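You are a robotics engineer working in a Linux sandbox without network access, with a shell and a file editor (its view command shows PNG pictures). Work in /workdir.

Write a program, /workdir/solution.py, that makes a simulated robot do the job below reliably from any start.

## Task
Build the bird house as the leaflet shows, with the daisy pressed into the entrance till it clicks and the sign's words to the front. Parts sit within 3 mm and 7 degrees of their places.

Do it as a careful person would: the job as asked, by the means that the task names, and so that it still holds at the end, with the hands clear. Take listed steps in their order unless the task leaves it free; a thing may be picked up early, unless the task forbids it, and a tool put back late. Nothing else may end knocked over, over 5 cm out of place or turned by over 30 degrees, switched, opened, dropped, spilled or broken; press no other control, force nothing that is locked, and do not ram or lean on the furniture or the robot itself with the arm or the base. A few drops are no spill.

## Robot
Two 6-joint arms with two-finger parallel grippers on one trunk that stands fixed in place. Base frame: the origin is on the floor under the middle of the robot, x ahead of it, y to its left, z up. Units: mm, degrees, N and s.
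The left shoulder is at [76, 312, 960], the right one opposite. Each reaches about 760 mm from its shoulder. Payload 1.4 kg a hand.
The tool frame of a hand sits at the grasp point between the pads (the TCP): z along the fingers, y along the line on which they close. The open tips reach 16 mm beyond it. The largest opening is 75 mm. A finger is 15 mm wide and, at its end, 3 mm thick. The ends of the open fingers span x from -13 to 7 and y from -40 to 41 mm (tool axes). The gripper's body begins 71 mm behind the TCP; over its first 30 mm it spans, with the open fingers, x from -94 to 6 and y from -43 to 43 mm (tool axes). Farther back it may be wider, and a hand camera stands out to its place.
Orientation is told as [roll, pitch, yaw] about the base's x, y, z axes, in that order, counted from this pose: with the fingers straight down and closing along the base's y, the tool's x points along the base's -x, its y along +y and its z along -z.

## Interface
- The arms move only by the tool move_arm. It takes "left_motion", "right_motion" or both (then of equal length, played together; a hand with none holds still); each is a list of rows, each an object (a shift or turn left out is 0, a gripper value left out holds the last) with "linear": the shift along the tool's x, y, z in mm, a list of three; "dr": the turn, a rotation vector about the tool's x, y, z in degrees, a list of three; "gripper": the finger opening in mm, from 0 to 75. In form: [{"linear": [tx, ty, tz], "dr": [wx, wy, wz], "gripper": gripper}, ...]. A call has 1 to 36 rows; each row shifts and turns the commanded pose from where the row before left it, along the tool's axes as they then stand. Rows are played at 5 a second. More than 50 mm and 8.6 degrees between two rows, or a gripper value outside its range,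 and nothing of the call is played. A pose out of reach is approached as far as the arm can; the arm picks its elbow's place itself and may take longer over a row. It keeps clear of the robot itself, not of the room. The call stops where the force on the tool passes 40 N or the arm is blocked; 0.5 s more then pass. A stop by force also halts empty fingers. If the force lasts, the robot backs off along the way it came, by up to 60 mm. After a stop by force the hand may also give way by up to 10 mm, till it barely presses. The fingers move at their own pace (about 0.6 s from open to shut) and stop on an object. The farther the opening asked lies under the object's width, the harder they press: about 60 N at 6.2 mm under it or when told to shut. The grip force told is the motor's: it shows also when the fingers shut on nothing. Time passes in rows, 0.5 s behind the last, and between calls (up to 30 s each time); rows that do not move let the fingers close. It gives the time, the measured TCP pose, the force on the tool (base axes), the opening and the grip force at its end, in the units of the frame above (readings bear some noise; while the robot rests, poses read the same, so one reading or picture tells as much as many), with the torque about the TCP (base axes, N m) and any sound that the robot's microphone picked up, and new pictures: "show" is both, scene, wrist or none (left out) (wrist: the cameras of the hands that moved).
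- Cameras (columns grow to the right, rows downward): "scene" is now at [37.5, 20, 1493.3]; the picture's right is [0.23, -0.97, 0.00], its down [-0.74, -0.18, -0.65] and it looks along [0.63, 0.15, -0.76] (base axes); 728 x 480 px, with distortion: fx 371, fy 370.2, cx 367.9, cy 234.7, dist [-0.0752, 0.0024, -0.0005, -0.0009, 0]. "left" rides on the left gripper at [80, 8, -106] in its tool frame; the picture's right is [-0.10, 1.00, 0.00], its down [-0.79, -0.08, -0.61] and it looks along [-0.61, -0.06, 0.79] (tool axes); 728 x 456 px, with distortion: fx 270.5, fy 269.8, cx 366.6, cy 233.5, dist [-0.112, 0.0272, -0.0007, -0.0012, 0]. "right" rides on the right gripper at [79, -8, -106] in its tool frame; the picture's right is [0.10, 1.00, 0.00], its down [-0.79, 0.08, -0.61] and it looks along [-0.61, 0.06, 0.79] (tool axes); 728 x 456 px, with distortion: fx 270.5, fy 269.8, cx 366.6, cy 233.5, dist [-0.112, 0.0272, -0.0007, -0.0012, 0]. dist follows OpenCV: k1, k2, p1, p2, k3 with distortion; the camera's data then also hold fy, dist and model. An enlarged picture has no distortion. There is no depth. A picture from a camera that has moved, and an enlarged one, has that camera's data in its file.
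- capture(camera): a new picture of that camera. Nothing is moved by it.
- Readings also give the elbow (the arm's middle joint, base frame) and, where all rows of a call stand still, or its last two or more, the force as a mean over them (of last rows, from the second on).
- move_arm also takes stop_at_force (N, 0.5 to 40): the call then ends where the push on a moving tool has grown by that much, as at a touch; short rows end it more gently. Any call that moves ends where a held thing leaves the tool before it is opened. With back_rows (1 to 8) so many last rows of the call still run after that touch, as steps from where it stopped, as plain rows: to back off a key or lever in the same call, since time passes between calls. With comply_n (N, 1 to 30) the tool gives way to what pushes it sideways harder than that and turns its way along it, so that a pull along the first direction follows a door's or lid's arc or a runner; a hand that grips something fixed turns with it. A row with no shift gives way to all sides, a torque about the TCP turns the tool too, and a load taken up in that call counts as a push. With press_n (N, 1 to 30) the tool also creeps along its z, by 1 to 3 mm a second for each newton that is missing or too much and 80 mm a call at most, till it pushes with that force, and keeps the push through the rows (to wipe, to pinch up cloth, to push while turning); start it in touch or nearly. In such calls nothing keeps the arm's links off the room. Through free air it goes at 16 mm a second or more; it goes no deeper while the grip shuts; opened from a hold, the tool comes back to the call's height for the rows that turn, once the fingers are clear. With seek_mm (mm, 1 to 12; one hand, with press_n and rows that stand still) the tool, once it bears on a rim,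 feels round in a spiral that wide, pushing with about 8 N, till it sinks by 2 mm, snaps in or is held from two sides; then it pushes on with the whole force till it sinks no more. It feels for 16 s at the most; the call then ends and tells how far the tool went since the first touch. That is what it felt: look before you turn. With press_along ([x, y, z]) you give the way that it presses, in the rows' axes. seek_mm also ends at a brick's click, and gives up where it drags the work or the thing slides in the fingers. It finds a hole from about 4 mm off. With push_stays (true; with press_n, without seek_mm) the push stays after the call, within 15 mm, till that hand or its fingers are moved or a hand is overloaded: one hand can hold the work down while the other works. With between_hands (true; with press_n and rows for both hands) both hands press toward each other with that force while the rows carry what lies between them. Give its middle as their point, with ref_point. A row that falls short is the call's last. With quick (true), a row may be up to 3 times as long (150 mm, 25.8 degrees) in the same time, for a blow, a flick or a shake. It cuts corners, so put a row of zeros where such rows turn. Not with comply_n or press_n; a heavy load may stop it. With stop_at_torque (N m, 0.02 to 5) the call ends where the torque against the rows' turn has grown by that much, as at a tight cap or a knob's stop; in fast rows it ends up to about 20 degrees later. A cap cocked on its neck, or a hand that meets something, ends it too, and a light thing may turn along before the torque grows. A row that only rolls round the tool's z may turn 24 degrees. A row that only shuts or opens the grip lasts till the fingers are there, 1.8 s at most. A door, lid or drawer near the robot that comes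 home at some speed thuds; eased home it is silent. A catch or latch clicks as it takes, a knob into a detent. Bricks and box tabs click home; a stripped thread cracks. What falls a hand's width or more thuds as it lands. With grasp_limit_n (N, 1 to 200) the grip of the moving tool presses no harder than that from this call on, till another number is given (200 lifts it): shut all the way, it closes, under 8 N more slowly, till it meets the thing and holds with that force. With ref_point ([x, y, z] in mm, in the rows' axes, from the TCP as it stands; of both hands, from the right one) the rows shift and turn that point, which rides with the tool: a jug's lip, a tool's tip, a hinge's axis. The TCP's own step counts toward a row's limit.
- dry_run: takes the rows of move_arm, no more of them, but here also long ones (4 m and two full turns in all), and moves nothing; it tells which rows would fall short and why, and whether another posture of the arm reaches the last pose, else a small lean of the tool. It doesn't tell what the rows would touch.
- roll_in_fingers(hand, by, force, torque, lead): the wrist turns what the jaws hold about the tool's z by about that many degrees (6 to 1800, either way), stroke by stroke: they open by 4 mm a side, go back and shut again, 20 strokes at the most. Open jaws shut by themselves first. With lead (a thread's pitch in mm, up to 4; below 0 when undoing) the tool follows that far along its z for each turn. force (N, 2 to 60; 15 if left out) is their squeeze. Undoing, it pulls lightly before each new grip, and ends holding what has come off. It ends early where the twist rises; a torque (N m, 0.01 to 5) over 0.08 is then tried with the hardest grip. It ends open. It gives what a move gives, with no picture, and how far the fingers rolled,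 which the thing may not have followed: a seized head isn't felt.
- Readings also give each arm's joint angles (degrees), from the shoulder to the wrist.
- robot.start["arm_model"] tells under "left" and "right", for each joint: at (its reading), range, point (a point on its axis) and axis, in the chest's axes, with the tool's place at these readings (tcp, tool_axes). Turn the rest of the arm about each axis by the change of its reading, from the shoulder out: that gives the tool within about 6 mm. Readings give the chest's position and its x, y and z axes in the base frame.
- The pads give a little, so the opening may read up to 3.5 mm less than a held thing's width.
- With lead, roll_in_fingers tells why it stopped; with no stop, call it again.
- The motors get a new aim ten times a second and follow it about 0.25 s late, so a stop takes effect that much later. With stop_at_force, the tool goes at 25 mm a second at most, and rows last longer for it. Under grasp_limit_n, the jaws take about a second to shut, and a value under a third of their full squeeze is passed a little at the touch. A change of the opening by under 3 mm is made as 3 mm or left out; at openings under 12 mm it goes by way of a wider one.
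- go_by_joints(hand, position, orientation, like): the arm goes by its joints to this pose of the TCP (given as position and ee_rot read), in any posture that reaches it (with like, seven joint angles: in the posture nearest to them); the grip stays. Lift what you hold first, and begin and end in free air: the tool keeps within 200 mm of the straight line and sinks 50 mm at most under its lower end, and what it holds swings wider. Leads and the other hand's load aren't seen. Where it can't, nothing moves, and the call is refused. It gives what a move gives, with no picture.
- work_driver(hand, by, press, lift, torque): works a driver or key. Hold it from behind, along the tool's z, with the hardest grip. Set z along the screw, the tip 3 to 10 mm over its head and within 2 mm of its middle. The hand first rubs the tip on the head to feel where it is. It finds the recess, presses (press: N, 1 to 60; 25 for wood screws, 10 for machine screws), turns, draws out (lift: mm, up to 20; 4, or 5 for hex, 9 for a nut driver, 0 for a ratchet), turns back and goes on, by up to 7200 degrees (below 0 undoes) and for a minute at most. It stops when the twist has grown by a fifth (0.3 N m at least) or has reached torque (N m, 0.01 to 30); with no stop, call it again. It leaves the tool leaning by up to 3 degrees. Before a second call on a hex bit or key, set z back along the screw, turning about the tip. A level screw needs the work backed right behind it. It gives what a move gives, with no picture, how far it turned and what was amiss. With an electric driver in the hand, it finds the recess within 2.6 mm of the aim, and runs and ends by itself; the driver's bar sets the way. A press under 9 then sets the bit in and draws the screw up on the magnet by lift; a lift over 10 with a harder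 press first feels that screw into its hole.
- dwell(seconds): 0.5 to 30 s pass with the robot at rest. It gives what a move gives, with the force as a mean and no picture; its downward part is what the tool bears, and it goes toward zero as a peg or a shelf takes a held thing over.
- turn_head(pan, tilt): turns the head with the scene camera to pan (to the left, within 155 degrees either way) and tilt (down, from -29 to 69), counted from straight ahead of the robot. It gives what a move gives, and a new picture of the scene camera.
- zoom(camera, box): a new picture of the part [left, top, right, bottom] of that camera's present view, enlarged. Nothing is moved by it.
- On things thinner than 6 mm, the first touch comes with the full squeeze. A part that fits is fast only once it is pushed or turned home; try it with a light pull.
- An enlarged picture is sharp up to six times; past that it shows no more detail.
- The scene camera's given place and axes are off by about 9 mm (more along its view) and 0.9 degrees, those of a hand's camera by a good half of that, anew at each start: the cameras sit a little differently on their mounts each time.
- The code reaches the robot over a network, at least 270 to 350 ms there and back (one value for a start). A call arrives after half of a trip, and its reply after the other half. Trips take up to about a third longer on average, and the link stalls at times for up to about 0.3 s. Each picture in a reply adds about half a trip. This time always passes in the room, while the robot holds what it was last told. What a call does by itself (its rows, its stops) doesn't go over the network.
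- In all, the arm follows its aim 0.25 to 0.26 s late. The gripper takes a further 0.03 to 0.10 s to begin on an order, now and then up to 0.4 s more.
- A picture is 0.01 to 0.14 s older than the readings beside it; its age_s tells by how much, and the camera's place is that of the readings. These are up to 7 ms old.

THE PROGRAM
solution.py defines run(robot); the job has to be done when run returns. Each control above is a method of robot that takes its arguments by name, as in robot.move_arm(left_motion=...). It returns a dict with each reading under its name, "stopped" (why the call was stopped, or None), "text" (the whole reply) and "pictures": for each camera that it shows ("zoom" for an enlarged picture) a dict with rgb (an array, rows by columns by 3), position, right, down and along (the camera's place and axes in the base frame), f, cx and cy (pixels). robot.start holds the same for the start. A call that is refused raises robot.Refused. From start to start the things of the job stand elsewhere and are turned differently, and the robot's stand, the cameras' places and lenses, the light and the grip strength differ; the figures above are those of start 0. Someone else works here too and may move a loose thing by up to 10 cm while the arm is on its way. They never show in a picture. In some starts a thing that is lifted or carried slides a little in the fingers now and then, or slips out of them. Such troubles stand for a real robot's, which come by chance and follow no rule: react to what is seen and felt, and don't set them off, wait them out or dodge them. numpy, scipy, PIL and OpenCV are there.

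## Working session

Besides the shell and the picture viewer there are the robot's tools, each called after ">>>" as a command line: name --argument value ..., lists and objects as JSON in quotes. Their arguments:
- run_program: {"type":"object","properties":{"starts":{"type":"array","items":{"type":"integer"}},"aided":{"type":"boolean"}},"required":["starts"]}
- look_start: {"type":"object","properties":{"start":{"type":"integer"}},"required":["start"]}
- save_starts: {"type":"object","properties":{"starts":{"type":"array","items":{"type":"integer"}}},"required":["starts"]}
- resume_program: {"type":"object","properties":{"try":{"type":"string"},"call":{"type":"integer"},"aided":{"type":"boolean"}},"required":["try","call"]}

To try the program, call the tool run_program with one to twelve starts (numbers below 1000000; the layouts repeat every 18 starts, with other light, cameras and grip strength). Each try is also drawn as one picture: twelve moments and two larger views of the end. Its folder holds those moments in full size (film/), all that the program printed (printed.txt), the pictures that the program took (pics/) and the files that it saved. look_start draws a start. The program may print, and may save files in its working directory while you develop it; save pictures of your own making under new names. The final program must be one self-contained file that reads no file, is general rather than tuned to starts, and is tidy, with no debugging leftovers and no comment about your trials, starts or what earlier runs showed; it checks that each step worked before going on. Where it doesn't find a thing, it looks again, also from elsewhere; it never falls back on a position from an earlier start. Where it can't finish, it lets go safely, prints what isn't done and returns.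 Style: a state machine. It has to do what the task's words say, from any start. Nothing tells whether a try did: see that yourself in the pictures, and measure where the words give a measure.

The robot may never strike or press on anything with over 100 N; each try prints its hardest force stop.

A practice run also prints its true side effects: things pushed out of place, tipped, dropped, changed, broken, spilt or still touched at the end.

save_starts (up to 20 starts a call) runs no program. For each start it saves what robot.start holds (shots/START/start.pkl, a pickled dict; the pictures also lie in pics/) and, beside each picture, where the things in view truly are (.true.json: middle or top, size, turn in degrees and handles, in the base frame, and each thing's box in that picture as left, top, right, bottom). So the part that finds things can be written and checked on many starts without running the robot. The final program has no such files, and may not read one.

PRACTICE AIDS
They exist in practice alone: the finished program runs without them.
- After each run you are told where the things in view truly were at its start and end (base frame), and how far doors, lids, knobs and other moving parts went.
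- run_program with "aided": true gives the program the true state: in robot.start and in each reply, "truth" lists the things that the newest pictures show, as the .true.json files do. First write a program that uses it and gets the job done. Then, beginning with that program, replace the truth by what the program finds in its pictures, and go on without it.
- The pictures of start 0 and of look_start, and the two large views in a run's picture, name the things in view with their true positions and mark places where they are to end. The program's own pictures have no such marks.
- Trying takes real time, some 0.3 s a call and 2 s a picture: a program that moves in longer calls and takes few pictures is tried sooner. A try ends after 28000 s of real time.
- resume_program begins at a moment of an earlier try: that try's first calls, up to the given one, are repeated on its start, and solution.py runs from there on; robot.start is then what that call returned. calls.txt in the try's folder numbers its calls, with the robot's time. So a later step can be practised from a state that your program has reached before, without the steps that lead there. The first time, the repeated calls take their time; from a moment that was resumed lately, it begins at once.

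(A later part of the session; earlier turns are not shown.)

```bash
cd /workdir; cat src/e_plan.py
```

```text
# ---------------------------------------------------------------- planning clear moves

def finger_balls():
    """Small balls (x, y, z, radius) over both faces of the finger that closes from +y."""
    rows = []
    for z in (16, 12, 7, 1, -6, -14, -23, -33, -45, -57):
        back = np.interp(z, (-55, -33, 16), (-88, -52, -6))
        thick = np.interp(z, (-60, -46, -12, 16), (24, 22, 7.7, 2.5))
        margin = np.interp(z, (-50, 16), (3, 1))
        for x in np.linspace(back, 6, 3 + int((6 - back) / 14)):
            rows += [(x, 0, z, 1), (x, thick, z, margin)]
    return np.array(rows)


FINGER_BALLS = finger_balls()
TABLE = hull(block(2000, 2400, 700, TABLE_TOP, 800)), np.eye(4)
STAND = hull(block(*2 * STAND_CORNER[:2], 600, STAND_CORNER[2]))
# The leaflet on its stand, the nail lamp and the plants, from the middle between the two boards.
CUSHION = np.sign(oval(2, 2, corners=16)) * np.abs(oval(2, 2, corners=16)) ** 0.5
SCENERY = hull(Prism([(190, TABLE_TOP), (420, TABLE_TOP), (300, 1040)], -220, 230, UPRIGHT),
               Prism(CUSHION * (93, 106) + (146, -578), TABLE_TOP, 795),
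               Prism(CUSHION * (83, 90) + (148, -578), 795, 843),
               block(400, 900, TABLE_TOP, 1050, 540, -700))


def hand_balls(opening):
    finger = FINGER_BALLS + (0, opening / 2, 0, 0)
    return np.concatenate([finger, finger * (1, -1, 1, 1), BODY_BALLS])


def arm_balls(arm, joints, balls):
    """The hand's balls and those of the forearm, for rows of joint readings."""
    return with_forearm(balls, *arm.forward(np.reshape(joints, (-1, 6)))[:2])


class Room:
    """What stands in the way: shapes at their poses, and the balls of the other arm."""

    FAR = 36.0

    def __init__(self, things, balls=None):
        self.solids, self.balls = [(solid, inv(pose)) for shape, pose in things for solid in shape.solids], balls

    def gap(self, balls):
        """For each row of balls the least distance to anything."""
        flat = balls.reshape(-1, 4)
        gap = np.full(len(flat), self.FAR)
        reach = flat[:, 3:] + self.FAR
        for solid, back in self.solids:
            p = apply(solid.back @ back, flat[:, :3])
            near = (p + reach > (*solid.outline.min(0), solid.low)) & (p - reach < (*solid.outline.max(0), solid.high))
            near = np.flatnonzero(near.all(1))
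            if len(near):
                gap[near] = np.minimum(gap[near], solid.depth(apply(back, flat[near, :3])) - flat[near, 3])
        if self.balls is not None:
            for ball in self.balls:
                gap = np.minimum(gap, norm(flat[:, :3] - ball[:3]) - flat[:, 3] - ball[3])
        return gap.reshape(balls.shape[:-1]).min(-1)


def route(arm, goal, room, balls, margin=14.0):
    """True poses that lead the hand clear to the goal, by way of raised postures where needed; or None."""
    (end,), (slack,) = arm.solve([goal])
    ends = np.array([arm.joints, end])
    end_gaps, end_places = room.gap(arm_balls(arm, ends, balls)), arm.forward(ends)[0][:, :3, 3]
    if slack < margin / 6 or end_gaps[1] < -4:
        return None
    legs, least_slack = {}, min(arm.chain.room(ends).min(), 2) - 1

    def leg(a, b):
        if (a, b) not in legs:
            steps = int(np.abs(np.subtract(a, b) * (3, 3, 2, 1.5, 1.5, 1)).max() / 7) + 2
            joints = np.linspace(a, b, steps)
            away = norm(arm.forward(joints)[0][:, None, :3, 3] - end_places)
            needed = np.minimum(margin, (end_gaps - 1.5 + 0.15 * away).min(1))
            free = arm.chain.room(joints).min() > least_slack
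            legs[a, b] = joints[1:] if free and (room.gap(arm_balls(arm, joints, balls)) >= needed).all() else None
        return legs[a, b]

    def climbs(joints):
        """Chains of postures that lead up from one, straight at first or not, each with its cost."""
        (lifted,), (room_left,) = arm.solve(shift(0, 0, 50) @ arm.forward(joints[None])[0])
        for cost, chain in [(0, [joints]), (12, [joints, lifted])][:1 + (room_left > 2)]:
            yield cost, list(map(tuple, chain))
            for lift, fold in itertools.product((4, 9, 15, 24, 35), (0, 18)):
                yield cost + lift + fold, list(map(tuple, chain + [arm.chain.raised(chain[-1], lift, fold)]))

    for _, stations in sorted((a + b, up + down[::-1]) for (a, up), (b, down) in itertools.product(*map(climbs, ends))):
        pairs = list(zip(stations, stations[1:]))
        if all(leg(*pair) is not None for pair in sorted(pairs, key=lambda pair: norm(np.subtract(*pair)))):
            return [pose for pair in pairs for pose in arm.forward(leg(*pair))[0]][:-1] + [goal]
    return None


Way = collections.namedtuple("Way", "cost part back")
Plan = collections.namedtuple("Plan", "cost arm grasp pick place goal")
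PICK_PLAY, PLACE_PLAY, RISE, HOVER = 14, 8, 35, 18


def opening_for(grasp, play):
    return min(75, grasp.width + play)


def backs(hand, length=45.0):
    """The shifts by which an open hand may leave a part: along its fingers, more upward, or straight up."""
    return [unit(up * Z - hand[:3, 2]) * length for up in (0, 1.5, 50)]


def shows_mouth(arm, kind, grasp):
    """Whether the hand's camera sees the mouth of a part that is held so, and what is beyond it."""
    return arm.sees(grasp.hand, kind.mouth).all() and arm.sees(grasp.hand, kind.mouth - 20 * Z).any()


@functools.cache
def usable_grasps(arm, kind, rough=False):
    """The grasps at which the open hand is clear of the part itself; but for the rough ones, those to put it in by."""
    own = Room([(kind.solid, np.eye(4))])
    chosen = kind.grasps + kind.rough if rough else [g for g in kind.grasps if shows_mouth(arm, kind, g)]
    return [g for g in chosen if own.gap(placed(hand_balls(opening_for(g, PICK_PLAY)), g.hand))[0] > 0]


def screened(arm, kind, grasp, part, room):
    """Whether things hide the mouth of a part at this pose from the camera of the hand that holds it."""
    eye = (part @ grasp.hand @ arm.mount)[:3, 3]
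    lines = [np.linspace((*point, 4), (*eye, 4), 24)[2:] for point in apply(part, kind.mouth)]
    return (room.gap(np.array(lines)) < 0).all()


def ways(arm, kind, chosen, pose, out, room, play, twins=None, sink=0):
    """For each chosen grasp that works with the part at this pose, its best Way.

    The shift out frees the part. With sink, the part is to be put in that deep there.
    """
    options = [(grasp, pose @ twin) for grasp in chosen for twin in twins or kind.twins
               if (pose @ twin @ grasp.hand)[2, 2] < 0.4]
    if not options:
        return {}
    hands = np.array([shift(0, 0, 2 * grasp.low) @ part @ shift(0, 0, grasp.shortfall(sink)) @ grasp.hand
                      for grasp, part in options])
    joints, slack = arm.solve(hands)
    clear = (slack > 3) & (room.gap(arm_balls(arm, joints, BODY_BALLS)) > 0.5)
    options, hands = list(itertools.compress(options, clear)), hands[clear]
    if not options:
        return {}
    stations = np.array([[hand] + [shift(out * share) @ part @ grasp.hand for share in (0.5, 1)]
                         + [shift(back * share) @ hand for back in backs(hand) for share in (0.3, 0.6, 1)]
                         for (grasp, part), hand in zip(options, hands)])
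    joints, slack = arm.solve(stations.reshape(-1, 4, 4))
    found = {}
    for (grasp, part), hand, joints, slack in zip(options, hands, joints.reshape(-1, 12, 6), slack.reshape(-1, 12)):
        if slack[:3].min() < 3:
            continue
        balls = arm_balls(arm, joints, hand_balls(opening_for(grasp, play)))
        gap = room.gap(balls)
        gap[3:][Room([(kind.solid, part)]).gap(balls[3:]) <= 0] = 0
        blind = 3 if sink and screened(arm, kind, grasp, part @ shift(0, 0, sink + 4), room) else 0
        for n, back in enumerate(backs(hand)):
            used = [0, 1, 2, 3 + 3 * n, 4 + 3 * n, 5 + 3 * n]
            if slack[used].min() > 3 and gap[used].min() > 0.5:
                cost = blind + 8 / slack[used].min() + 4 / (1 + gap[used].min()) + 0.3 * abs(n - (grasp.width > 66))
                if grasp not in found or cost < found[grasp].cost:
                    found[grasp] = Way(cost, part, back)
    return found


def pick_ways(arm, part, chosen, room):
    """The ways in which the arm can take a part; of a part that it holds, the one in which it has it."""
    if part.held:
        return {arm.present_grasp(): Way(0, None, None)} if arm.part is part else {}
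    return ways(arm, part.kind, chosen, part.pose, part.out, room, PICK_PLAY)


def place_ways(arm, kind, chosen, goal, room, play=PLACE_PLAY):
    chosen = [grasp for grasp in chosen if not goal.sink or shows_mouth(arm, kind, grasp)]
    return ways(arm, kind, chosen, goal.pose, goal.out, room, play, sink=goal.sink)


def best_plan(arm, picks, places, goal):
    return min((Plan(grasp.cost + picks[grasp].cost + places[grasp].cost + goal.cost, arm, grasp, picks[grasp],
                     places[grasp], goal) for grasp in picks if grasp in places), key=cost_of, default=None)


def cost_of(option):
    return np.inf if option is None else option.cost


def direct_plan(arms, part, goal, room):
    """The best way to take a part to its goal with one grasp; or None."""
    best = None
    for arm in arms:
        usable = usable_grasps(arm, part.kind)
        for first in range(0, 1 if part.held else len(usable), 16):
            if cost_of(best) < usable[first].cost + goal.cost + 1:
                break
            picks = pick_ways(arm, part, usable[first:first + 16], room)
            best = min(best, best_plan(arm, picks, place_ways(arm, part.kind, picks, goal, room), goal), key=cost_of)
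    return best


def detour_plan(arms, part, goal, stops, room):
    """The first leg of a way to the goal on which the part is put down and taken anew, once or twice; or None."""
    def at(place, play):
        return {arm: place_ways(arm, part.kind, usable_grasps(arm, part.kind), place, room, play) for arm in arms}

    def leg(picks, places, end):
        return min((best_plan(arm, picks[arm], places[arm], end) for arm in arms), key=cost_of)

    picks = {arm: pick_ways(arm, part, usable_grasps(arm, part.kind, True), room) for arm in arms}
    at_goal = at(goal, PLACE_PLAY)
    if not any(picks.values()) or not any(at_goal.values()):
        return None
    at_stops = [at(stop, PICK_PLAY) for stop in stops]
    firsts = [leg(picks, {arm: place_ways(arm, part.kind, picks[arm], stop, room) for arm in arms}, stop)
              for stop in stops]
    onward = [cost_of(leg(found, at_goal, goal)) for found in at_stops]
    totals = np.add(list(map(cost_of, firsts)), onward)
    if not np.isfinite(totals).any():
        totals = np.array([first.cost + min([cost_of(leg(found, other, stop)) + cost for stop, other, cost
                                             in zip(stops, at_stops, onward) if cost < np.inf], default=np.inf)
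                           if first else np.inf for first, found in zip(firsts, at_stops)])
    return firsts[totals.argmin()]._replace(cost=totals.min()) if np.isfinite(totals).any() else None
```

```bash
cd /workdir; cat src/f_scene.py
```

```text
# ---------------------------------------------------------------- what stands where

MAP_STEP, MAP_LEVEL = 3.0, 753.0
MAP_CORNER = np.array([130.0, -720.0])
MAP = np.stack(np.meshgrid(np.arange(MAP_CORNER[0], 860, MAP_STEP), np.arange(MAP_CORNER[1], 720, MAP_STEP),
                           [MAP_LEVEL]), -1)[:, :, 0]
BASES = {"plate": PLATE, **BOARDS}
SURE = 0.47  # the share of its edges that has to show for a thing to count as seen
TOLERANCE = 2.7


def nearest_twin(kind, pose, wanted):
    return min((pose @ twin for twin in kind.twins), key=lambda twin: norm(rotvec(inv(twin) @ wanted)))


def seated(kind, slot, seat):
    """Whether a part is in its slot. What sways is set right afterwards, so it may be farther off."""
    middle = shift(kind.shape.middle)
    miss = offset(nearest_twin(kind, slot, seat) @ middle, seat @ middle)
    return norm(miss[:3] / ((4.5, 12, 4) if kind in CROWN else TOLERANCE)) < 1 and norm(miss[3:]) < 6.3


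class Chart:
    """A view laid flat on the table, in which things are looked for by their colour and size."""

    def __init__(self, view):
        self.eye = view.pose[:3, 3]
        points = apply(inv(view.pose), MAP)
        pixels = view.pixels(points)
        self.shown = view.inside(pixels) & (points[..., 2] > 0.5 * norm(points))
        self.tones = np.log(view.sample(view.soft(0.8), pixels)) @ TONES
        tones = self.tones[self.shown]
        self.table = np.median(tones[tones[:, 0] >= np.median(tones[:, 0])], 0)

    def likeness(self, colour):
        away = norm(self.tones[..., 1:] - self.table[1:] - colour) / (0.04 + 0.4 * norm(colour))
        return np.float32(np.exp(-away ** 2) * self.shown)

    def changes(self, other):
        return np.float32(np.clip(norm(cv2.GaussianBlur(self.tones - other.tones, (0, 0), 0.8)) / 0.05 - 1, 0, 1))

    def outlines(self, shape, pose):
        """The chart's polygons that a shape covers."""
        found = []
        for solid in shape.solids:
            rays = apply(pose, solid.edges()[:, 0]) - self.eye
            flat = self.eye[:2] + rays[:, :2] * ((MAP_LEVEL - self.eye[2]) / np.minimum(rays[:, 2:], -20))
            found.append(cv2.convexHull(np.float32((flat - MAP_CORNER) / MAP_STEP))[:, 0])
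        return found

    def mask(self, things, size=MAP.shape[:2], corner=0):
        mask = np.zeros(size, np.float32)
        for shape, pose in things:
            for outline in self.outlines(shape, pose):
                cv2.fillConvexPoly(mask, np.int32((outline - corner) * 16), 1.0, shift=4)
        return mask

    def likely(self, likeness, shape, poses, places=4):
        """Shifts each pose to where its shape covers most of the likeness. Gives the best ones, place by place."""
        found = []
        for pose in poses:
            points = np.concatenate(self.outlines(shape, pose))
            corner = np.floor(points.min(0)) - 5
            stamp = self.mask([(shape, pose)], np.int32(points.max(0) - corner + 6)[::-1], corner)
            rim = cv2.dilate(stamp, np.ones((7, 7))) - stamp
            scores = cv2.filter2D(likeness, -1, stamp / stamp.sum() - 0.7 * rim / rim.sum(), anchor=(0, 0),
                                  borderType=cv2.BORDER_CONSTANT)
            scale = MAP_STEP * (self.eye[2] - apply(pose, shape.middle)[2]) / (self.eye[2] - MAP_LEVEL)
            for _ in range(places):
                _, score, _, cell = cv2.minMaxLoc(scores)
                cv2.circle(scores, cell, 15, -1.0, -1)
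                found.append((score, shift(*(cell - corner) * scale, 0) @ pose))
        groups = []
        for score, pose in sorted(found, key=lambda pair: -pair[0]):
            near = [g for g in groups if norm(apply(g[0], shape.middle) - apply(pose, shape.middle)) < 40]
            if near:
                near[0].append(pose)
            elif score > 0.08 and len(groups) < places:
                groups.append([pose])
        return groups


class Part:
    """A part of the kit. Once built in, it has a step of the leaflet and a seat on the plate.

    A loose one has a pose, if that is known, and the shift out that frees it; last is where it was last seen.
    """

    def __init__(self, kind):
        self.kind, self.pose, self.step, self.seat = kind, None, None, None
        self.out, self.held, self.last = Z * RISE, False, None

    def lose(self, last):
        self.pose, self.step, self.out, self.held, self.last = None, None, Z * RISE, False, last


class Place:
    """Where a part can be put: a slot on a base, with the step of the leaflet that this does, if any."""

    def __init__(self, scene, base, slot, sink, step=None, guides=(), cost=0.0):
        self.base, self.slot, self.sink, self.step, self.guides, self.cost = base, slot, sink, step, guides, cost
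        self.pose = scene.bases[base] @ slot
        self.out = self.pose[:3, 2] * (sink + HOVER) if sink else Z * RISE


class Scene:
    """The plate, the boards and the parts, as the head's camera shows them."""

    def __init__(self, link):
        self.link, self.bases, self.parts = link, {}, [Part(step.kind) for step in STEPS]
        self.mounting, self.pans, self.view, self.chart = np.eye(4), [0, 18, -18], None, None
        self.origin = np.zeros(3)  # where the robot stands, in the frame of the head's camera

    @property
    def middle(self):
        return (self.bases["left"][:3, 3] + self.bases["right"][:3, 3]) / 2

    @property
    def scenery(self):
        return SCENERY, shift(*self.middle[:2], 0)

    @property
    def stand(self):
        return STAND, shift(self.origin)

    def built(self, step):
        return next((part for part in self.parts if part.step == step), None)

    def pose_of(self, part, plate=None):
        return part.pose if part.step is None else (self.bases["plate"] if plate is None else plate) @ part.seat

    def standing(self, *but):
        return [part for part in self.parts if part not in but and not part.held and self.pose_of(part) is not None]

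    def cover(self, *but, plate=None):
        """What may hide things from a camera."""
        return ([(part.kind.shape, self.pose_of(part, plate)) for part in self.standing(*but)]
                + [(BASES[name], plate if name == "plate" and plate is not None else pose)
                   for name, pose in self.bases.items() if name not in but])

    def obstacles(self, *but):
        return ([TABLE, self.stand, self.scenery]
                + [(BASES[name], pose) for name, pose in self.bases.items() if name not in but]
                + [(part.kind.solid, self.pose_of(part)) for part in self.standing(*but)])

    def house(self, *but):
        """The built-in parts as one shape on the plate."""
        return Shape([solid.moved(part.seat) for part in self.standing(*but) if part.step is not None
                      for solid in part.kind.shape.solids])

    def nearest_base(self, point):
        return min(self.bases, key=lambda name: BASES[name].distance(self.bases[name], [point])[0])

    def ground(self, point):
        """The height of the plate, board or table under a point."""
        return max([TABLE_TOP] + [pose[2, 3] for name, pose in self.bases.items()
                                  if BASES[name].solids[0].holds(apply(inv(pose), [point])[:, :2])[0]])

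    def grounded(self, kind, pose, eye):
        """The pose, shifted along the line of sight till the part rests on what is under it."""
        points = apply(pose, kind.shape.points)
        lowest = points[:, 2].min()
        foot = points[points[:, 2] < lowest + 1].mean(0)
        return shift((eye - foot) * (self.ground(foot) - lowest) / (eye - foot)[2]) @ pose

    def close_view(self, shape, pose, margin=10):
        view = self.link.enlarge("scene", self.view, apply(inv(self.view.pose) @ pose, shape.points), margin)
        view.pose = self.view.pose
        return view

    def survey(self):
        """Brings all places up to date; the arms have to be out of the way."""
        first, before = not self.bases, self.chart
        self.view = View(self.link.call("turn_head", pan=self.pans[0], tilt=52)["pictures"]["scene"])
        self.view.pose = self.view.pose @ self.mounting
        if first:
            self.gauge()
        self.find_bases(Chart(self.view), 6.0 if first else 0.3)
        if first:
            self.level()
        self.chart = Chart(self.view)
        changes = None if before is None else self.chart.changes(before)
        for part in self.standing():
            if part.step is None and changes is not None:
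                mask = self.chart.mask([(part.kind.solid, part.pose)])
                if (changes * mask).sum() > 0.1 * mask.sum():
                    self.confirm(part)
        self.find_in_holders()
        for part in self.missing():
            self.find_in_slot(part) or self.hunt(part, self.chart, changes, self.close_view)
        self.inspect(changes)

    def missing(self):
        return [part for part in self.parts if self.pose_of(part) is None and not part.held]

    def inspect(self, changes):
        """Makes sure that the built-in parts are in their seats; one that shows elsewhere is loose again."""
        built = [part for part in self.standing() if part.step is not None and part.kind is not A_DAISY]
        view = built and self.close_view(self.house(), self.bases["plate"], 12)
        for part in built:
            pose, step, seen = self.pose_of(part), part.step, self.measure(part, view)
            if seen.support < 0.4 and seen.shown > 20:
                part.lose(pose)
                if not (self.find_in_slot(part) or self.hunt(part, self.chart, changes, self.close_view)):
                    part.step = step

    def measure(self, part, view):
        """Sights a built-in part. If it has swayed or leans, that is its seat from now on."""
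        kind, pose, cover = part.kind, self.pose_of(part), self.cover(part)
        slot = nearest_twin(kind, self.slot(part.step).pose, pose)
        seen = other = locate([view], kind.shape, pose, np.array(kind.wobble) * 2, None, cover, pose)
        if kind in CROWN:
            other = locate([view], kind.shape, slot, (4, 4, 0.3, 1, 1.5, 3), ((6, 0.5), (12, 0.5), *[None] * 4),
                           cover, slot)
        elif kind is A_POST and seen.support < 0.8 and seen.shown > 20:
            other = locate([view], kind.shape, slot, (1, 1, 1, 4, 4, 4), (None, None, None, (6, 0.5), (6, 0.5), None),
                           cover, slot)
        if other.support > max(0.55, seen.support + (-0.1 if kind in CROWN else 0.12)):
            part.seat = inv(self.bases["plate"]) @ other.pose
            return other
        return seen

    def askew(self, strictness):
        """The built-in parts that have to be set right, each with the motion that does it."""
        plate, found = self.bases.get("plate"), []
        crown = [part for part in self.standing() if part.step is not None and part.kind in CROWN]
        sways = [STEPS[part.step].slot[:2, 3] - part.seat[:2, 3] for part in crown]
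        if self.built(ROOF_STEP) and norm(sways).max() > strictness:
            found.append((self.built(ROOF_STEP), plate @ shift(*np.mean(sways, 0), 0) @ inv(plate)))
        for post in filter(None, map(self.built, range(len(POST_HOLES)))):
            slot = nearest_twin(A_POST, STEPS[post.step].slot, post.seat)
            if not seated(A_POST, slot, post.seat):
                found.append((post, plate @ slot @ inv(plate @ post.seat)))
        return found

    def find_bases(self, chart, height_spread):
        spread, bases = (8, 8, height_spread, height_spread / 6, height_spread / 6, 5), dict(self.bases)
        for name, shape in BASES.items():
            cover = [(part.kind.shape, self.pose_of(part)) for part in self.standing()] + [self.stand]
            for guesses in self.base_guesses(chart, name, bases):
                view = self.close_view(shape, guesses[0], 20) if name == "plate" else self.view
                best = locate([view], shape, guesses, spread, across(view, guesses, 12, 1.5, 6, 1.5), cover)
                if best.support > SURE:
                    bases[name] = standing(*best.pose[:2, 3], guesses[0][2, 3], yaw_of(best.pose))
                    break
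            else:
                self.pans.append(self.pans.pop(0))
                raise Trouble(f"the {name if name == 'plate' else name + ' board'} is not to be seen")
        self.bases = bases

    @staticmethod
    def base_guesses(chart, name, bases):
        if name in bases:
            yield [bases[name]]
        if name == "plate":
            poses = [standing(450, 0, PLATE_TOP, yaw) for yaw in range(0, 180, 6)]
            for group in chart.likely(chart.likeness(LAWN), PLATE, poses, 2):
                yield [group[0], group[0] @ turn(Z * 180)]
        else:
            side = 1 if name == "left" else -1
            likeness = chart.likeness(BROWN) * np.float32(side * (MAP[..., 1] - bases["plate"][1, 3]) > 0)
            poses = [standing(450, 300 * side, BOARD_TOP, yaw) for yaw in range(-120, -59, 3)]
            for group in chart.likely(likeness, BOARD, poses, 2):
                yield group[:1]

    def remount(self, motion):
        """Takes in that the camera is so far from where it is told to be."""
        pose = motion @ self.view.pose
        self.mounting, self.view.pose = self.mounting @ inv(self.view.pose) @ pose, pose

    def gauge(self):
        """Corrects the camera's height by the size at which it shows the plate."""
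        for poses in self.base_guesses(Chart(self.view), "plate", {}):
            view, sight = self.close_view(PLATE, poses[0], 20), (self.view.pose - poses[0])[:3, 3]
            guesses = [shift(sight * share) @ pose for pose in poses for share in np.linspace(-0.06, 0.06, 7)]
            seen = locate([view], PLATE, guesses, (8, 8, 8, 1.3, 1.3, 5), across(view, poses, 12, 1.5, 6, 1.5),
                          [self.stand])
            if seen.support > SURE:
                self.remount(shift(0, 0, PLATE_TOP - seen.pose[2, 3]))
                return

    def level(self):
        """Corrects the camera's height and lean, so that the plate and the boards lie on the table."""
        names = list(self.bases)
        views = [self.close_view(BASES[name], self.bases[name]) for name in names]

        def tilted(v):
            return about(self.middle, nudge(np.r_[0, 0, v[:3], 0]))

        def moved(v, k):
            return self.bases[names[k]] @ standing(v[3 + 3 * k], v[4 + 3 * k], 0, v[5 + 3 * k])

        items = [(view, BASES[name], lambda v, k=k: tilted(v) @ moved(v, k), [self.stand])
                 for k, name in enumerate(names) for view in (self.view, views[k])]
        fit = Fit(items[::2], [10, 1, 1] + [10, 10, 2] * 3).refine((10, 7, 5, 3))
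        fit.items = Fit(items, fit.spread).items
        fit.refine((5, 3, 2, 2))
        self.remount(inv(tilted(fit.value)))
        self.bases = {name: moved(fit.value, k) for k, name in enumerate(names)}

    def sight(self, part, view, guesses, lean=0.5):
        return locate([view], part.kind.shape, guesses, (5, 5, lean + 0.5, lean, lean, 8),
                      across(view, guesses, 7, 1, 9, 3), self.cover(part))

    def confirm(self, part):
        seen = self.sight(part, self.close_view(part.kind.shape, part.pose), part.pose)
        if seen.support > SURE:
            part.pose = seen.pose
        else:
            part.lose(part.pose)

    def home(self):
        """Where the plate is best built on: between the boards, facing the robot, within easy reach of both arms."""
        x, y = np.clip(self.origin[:2] + (430, 30), self.middle[:2] - (85, 28), self.middle[:2] + (85, 28))
        return standing(x, y, PLATE_TOP, -90)

    def astray(self):
        """How far the plate is from home, in multiples of what does not matter."""
        return np.abs(offset(self.home(), self.bases["plate"]) / (12, 12, 9, 9, 9, 6)).max()

    def way_home(self):
        """The plate's poses on its way home; it makes wide turns midway between the boards."""
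        plate, home, (x, y, _) = self.bases["plate"], self.home(), self.middle
        swing, path = wrap(yaw_of(home) - yaw_of(plate)), [plate]

        def slide(place):
            way = (place - path[-1][:3, 3]) * (1, 1, 0)
            path.extend([shift(way * share) @ path[-1] for share in np.linspace(0, 1, 1 + round(norm(way) / 12))[1:]])

        if abs(swing) > 30:
            slide(np.array([np.clip(home[0, 3], x - 50, x + 40), y, 0]))
        path += [path[-1] @ turn(Z * swing * share) for share in np.linspace(0, 1, 1 + round(abs(swing) / 5))[1:]]
        slide(home[:3, 3])
        return path

    def open_steps(self):
        return [step for step in range(len(STEPS)) if self.built(step) is None]

    def slot(self, step):
        kind, slot, guides = STEPS[step]
        return Place(self, "plate", slot, kind.sink, step, guides)

    def holders(self, kind, *but):
        """The places in those of a kind's holders that hold no part."""
        places = [Place(self, side, shift(place), size[2] if kind.sink > 50 else kind.sink)
                  for side in BOARDS for other, place, size in HOLDERS[side] if other is kind]
        return [place for place in places if self.vacant(place, *but)]

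    def vacant(self, place, *but):
        return all(norm((place.pose - self.pose_of(part))[:3, 3]) > 10 for part in self.standing(*but))

    def sockets(self, part, goal):
        """Where a part can be stood up on its way to its goal: holders, and the open slots of its kind."""
        kind = part.kind
        slots = [self.slot(step) for step in self.open_steps() if STEPS[step].kind is kind]
        slots = [slot for slot in slots if kind is A_BIRD or not slot.guides and slot.step != goal.step]
        return [Place(self, place.base, place.slot @ turn(Z * yaw), place.sink, None, place.guides, 2)
                for place in self.holders(kind, part) + slots if self.vacant(place, part)
                for yaw in range(0, 360 // len(kind.twins), 45 if kind is A_BIRD else 180)]

    def rests(self, part):
        """Where a part can be laid down on the boards, well clear of everything."""
        kind, places = part.kind, []
        for side, rest, yaw in itertools.product(BOARDS, kind.rests, range(0, 360, 45)):
            if kind in (A_POST, A_BIRD) and rest[2, 2] > 0.9:
                continue
            slots = [standing(x, y, 0, yaw) @ rest for x in range(-105, 106, 35) for y in range(-105, 106, 35)]
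            poses = self.bases[side] @ np.array(slots)
            balls = placed(kind.balls, poses)
            inside = (np.abs(placed(kind.balls, slots)[..., :2]) < (135, 145)).all((1, 2))
            balls[..., 2] = BOARD_TOP + 10
            gaps = Room([(shape, pose) for shape, pose in self.obstacles(part) if shape is not BOARDS[side]]
                        + [(hull(*BOARDS[side].solids[1:]), self.bases[side])]).gap(balls) * inside
            merit = np.minimum(gaps, 20) - 0.03 * norm(poses[:, :2, 3] - self.bases["plate"][:2, 3])
            if gaps[merit.argmax()] > 8:
                places.append(Place(self, side, slots[merit.argmax()], 0, cost=4))
        return places

    def find_in_holders(self):
        guessed = []
        for part in self.missing():
            for place in self.holders(part.kind)[:1]:
                part.pose = place.pose
                guessed.append(part)
        for part in guessed:
            guesses = [part.pose @ turn(Z * yaw) for yaw in ((0, 90, 180, 270) if part.kind is A_BIRD else (0,))]
            best = self.sight(part, self.close_view(part.kind.shape, part.pose), guesses)
            part.pose = best.pose if best.support > SURE else None

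    def find_in_slot(self, part):
        """Looks for a part in the open slot at which it was last seen. Tells whether it is there, seated or not."""
        kind = part.kind
        for place in map(self.slot, self.open_steps() if part.last is not None else ()):
            if STEPS[place.step].kind is kind and norm((place.pose - part.last)[:3, 3]) < 25:
                guesses = [place.pose @ nudge((0, 0, height, x, y, 0)) for height in {0, min(kind.sink, 11), kind.sink}
                           for x, y in grid((12, 12), (12, 12))]
                view = self.close_view(kind.shape, place.pose, 14)
                seen = locate([view], kind.shape, place.pose, np.array(kind.wobble) * 2, None, self.cover(part))
                if seen.support < 0.6:
                    seen = self.sight(part, view, guesses, 6)
                if seen.support > SURE:
                    self.settle(part, place, inv(self.bases["plate"]) @ seen.pose)
                    return True
        return False

    def settle(self, part, place, seat):
        """Notes where a part stands on a base. It is built in if it sits right, but the daisy only by its click."""
        part.pose, part.out = self.bases[place.base] @ seat, place.out
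        if place.step is not None and part.kind is not A_DAISY and seated(part.kind, place.slot, seat):
            part.step, part.seat = place.step, seat

    def hunt(self, part, chart, changes, close_view):
        """Looks for a part everywhere, in all the ways in which it can lie. Tells whether it is found."""
        kind = part.kind
        side = "left" if any(holder[0] is kind for holder in HOLDERS["left"]) else "right"
        near = self.bases[side][:2, 3] if part.last is None else part.last[:2, 3]
        poses = [standing(*near, MAP_LEVEL, yaw) @ rest for rest in kind.rests
                 for yaw in range(0, 360 // len(kind.twins) if abs(rest[2, 2]) > 0.9 else 360, 15)]
        free = 1 - chart.mask([(p.kind.solid, self.pose_of(p)) for p in self.standing()] + [self.scenery])
        free *= np.abs(MAP[..., 1] - self.middle[1]) < 580
        likeness = chart.likeness(kind.colour) * free
        for likeness in ([] if changes is None else [(likeness + 0.3 * free) * changes]) + [likeness]:
            for group in chart.likely(likeness, kind.patch, poses):
                guesses = [self.grounded(kind, pose, chart.eye) for pose in group[:48]]
                view = close_view(kind.shape, guesses[0], 14)
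                best = self.sight(part, view, guesses, 0.3)
                best = better(self.sight(part, view, self.grounded(kind, best.pose, chart.eye), 0.3),
                              self.sight(part, view, guesses, 4))
                if best.support > SURE:
                    part.pose = best.pose
                    return True
        return False
```

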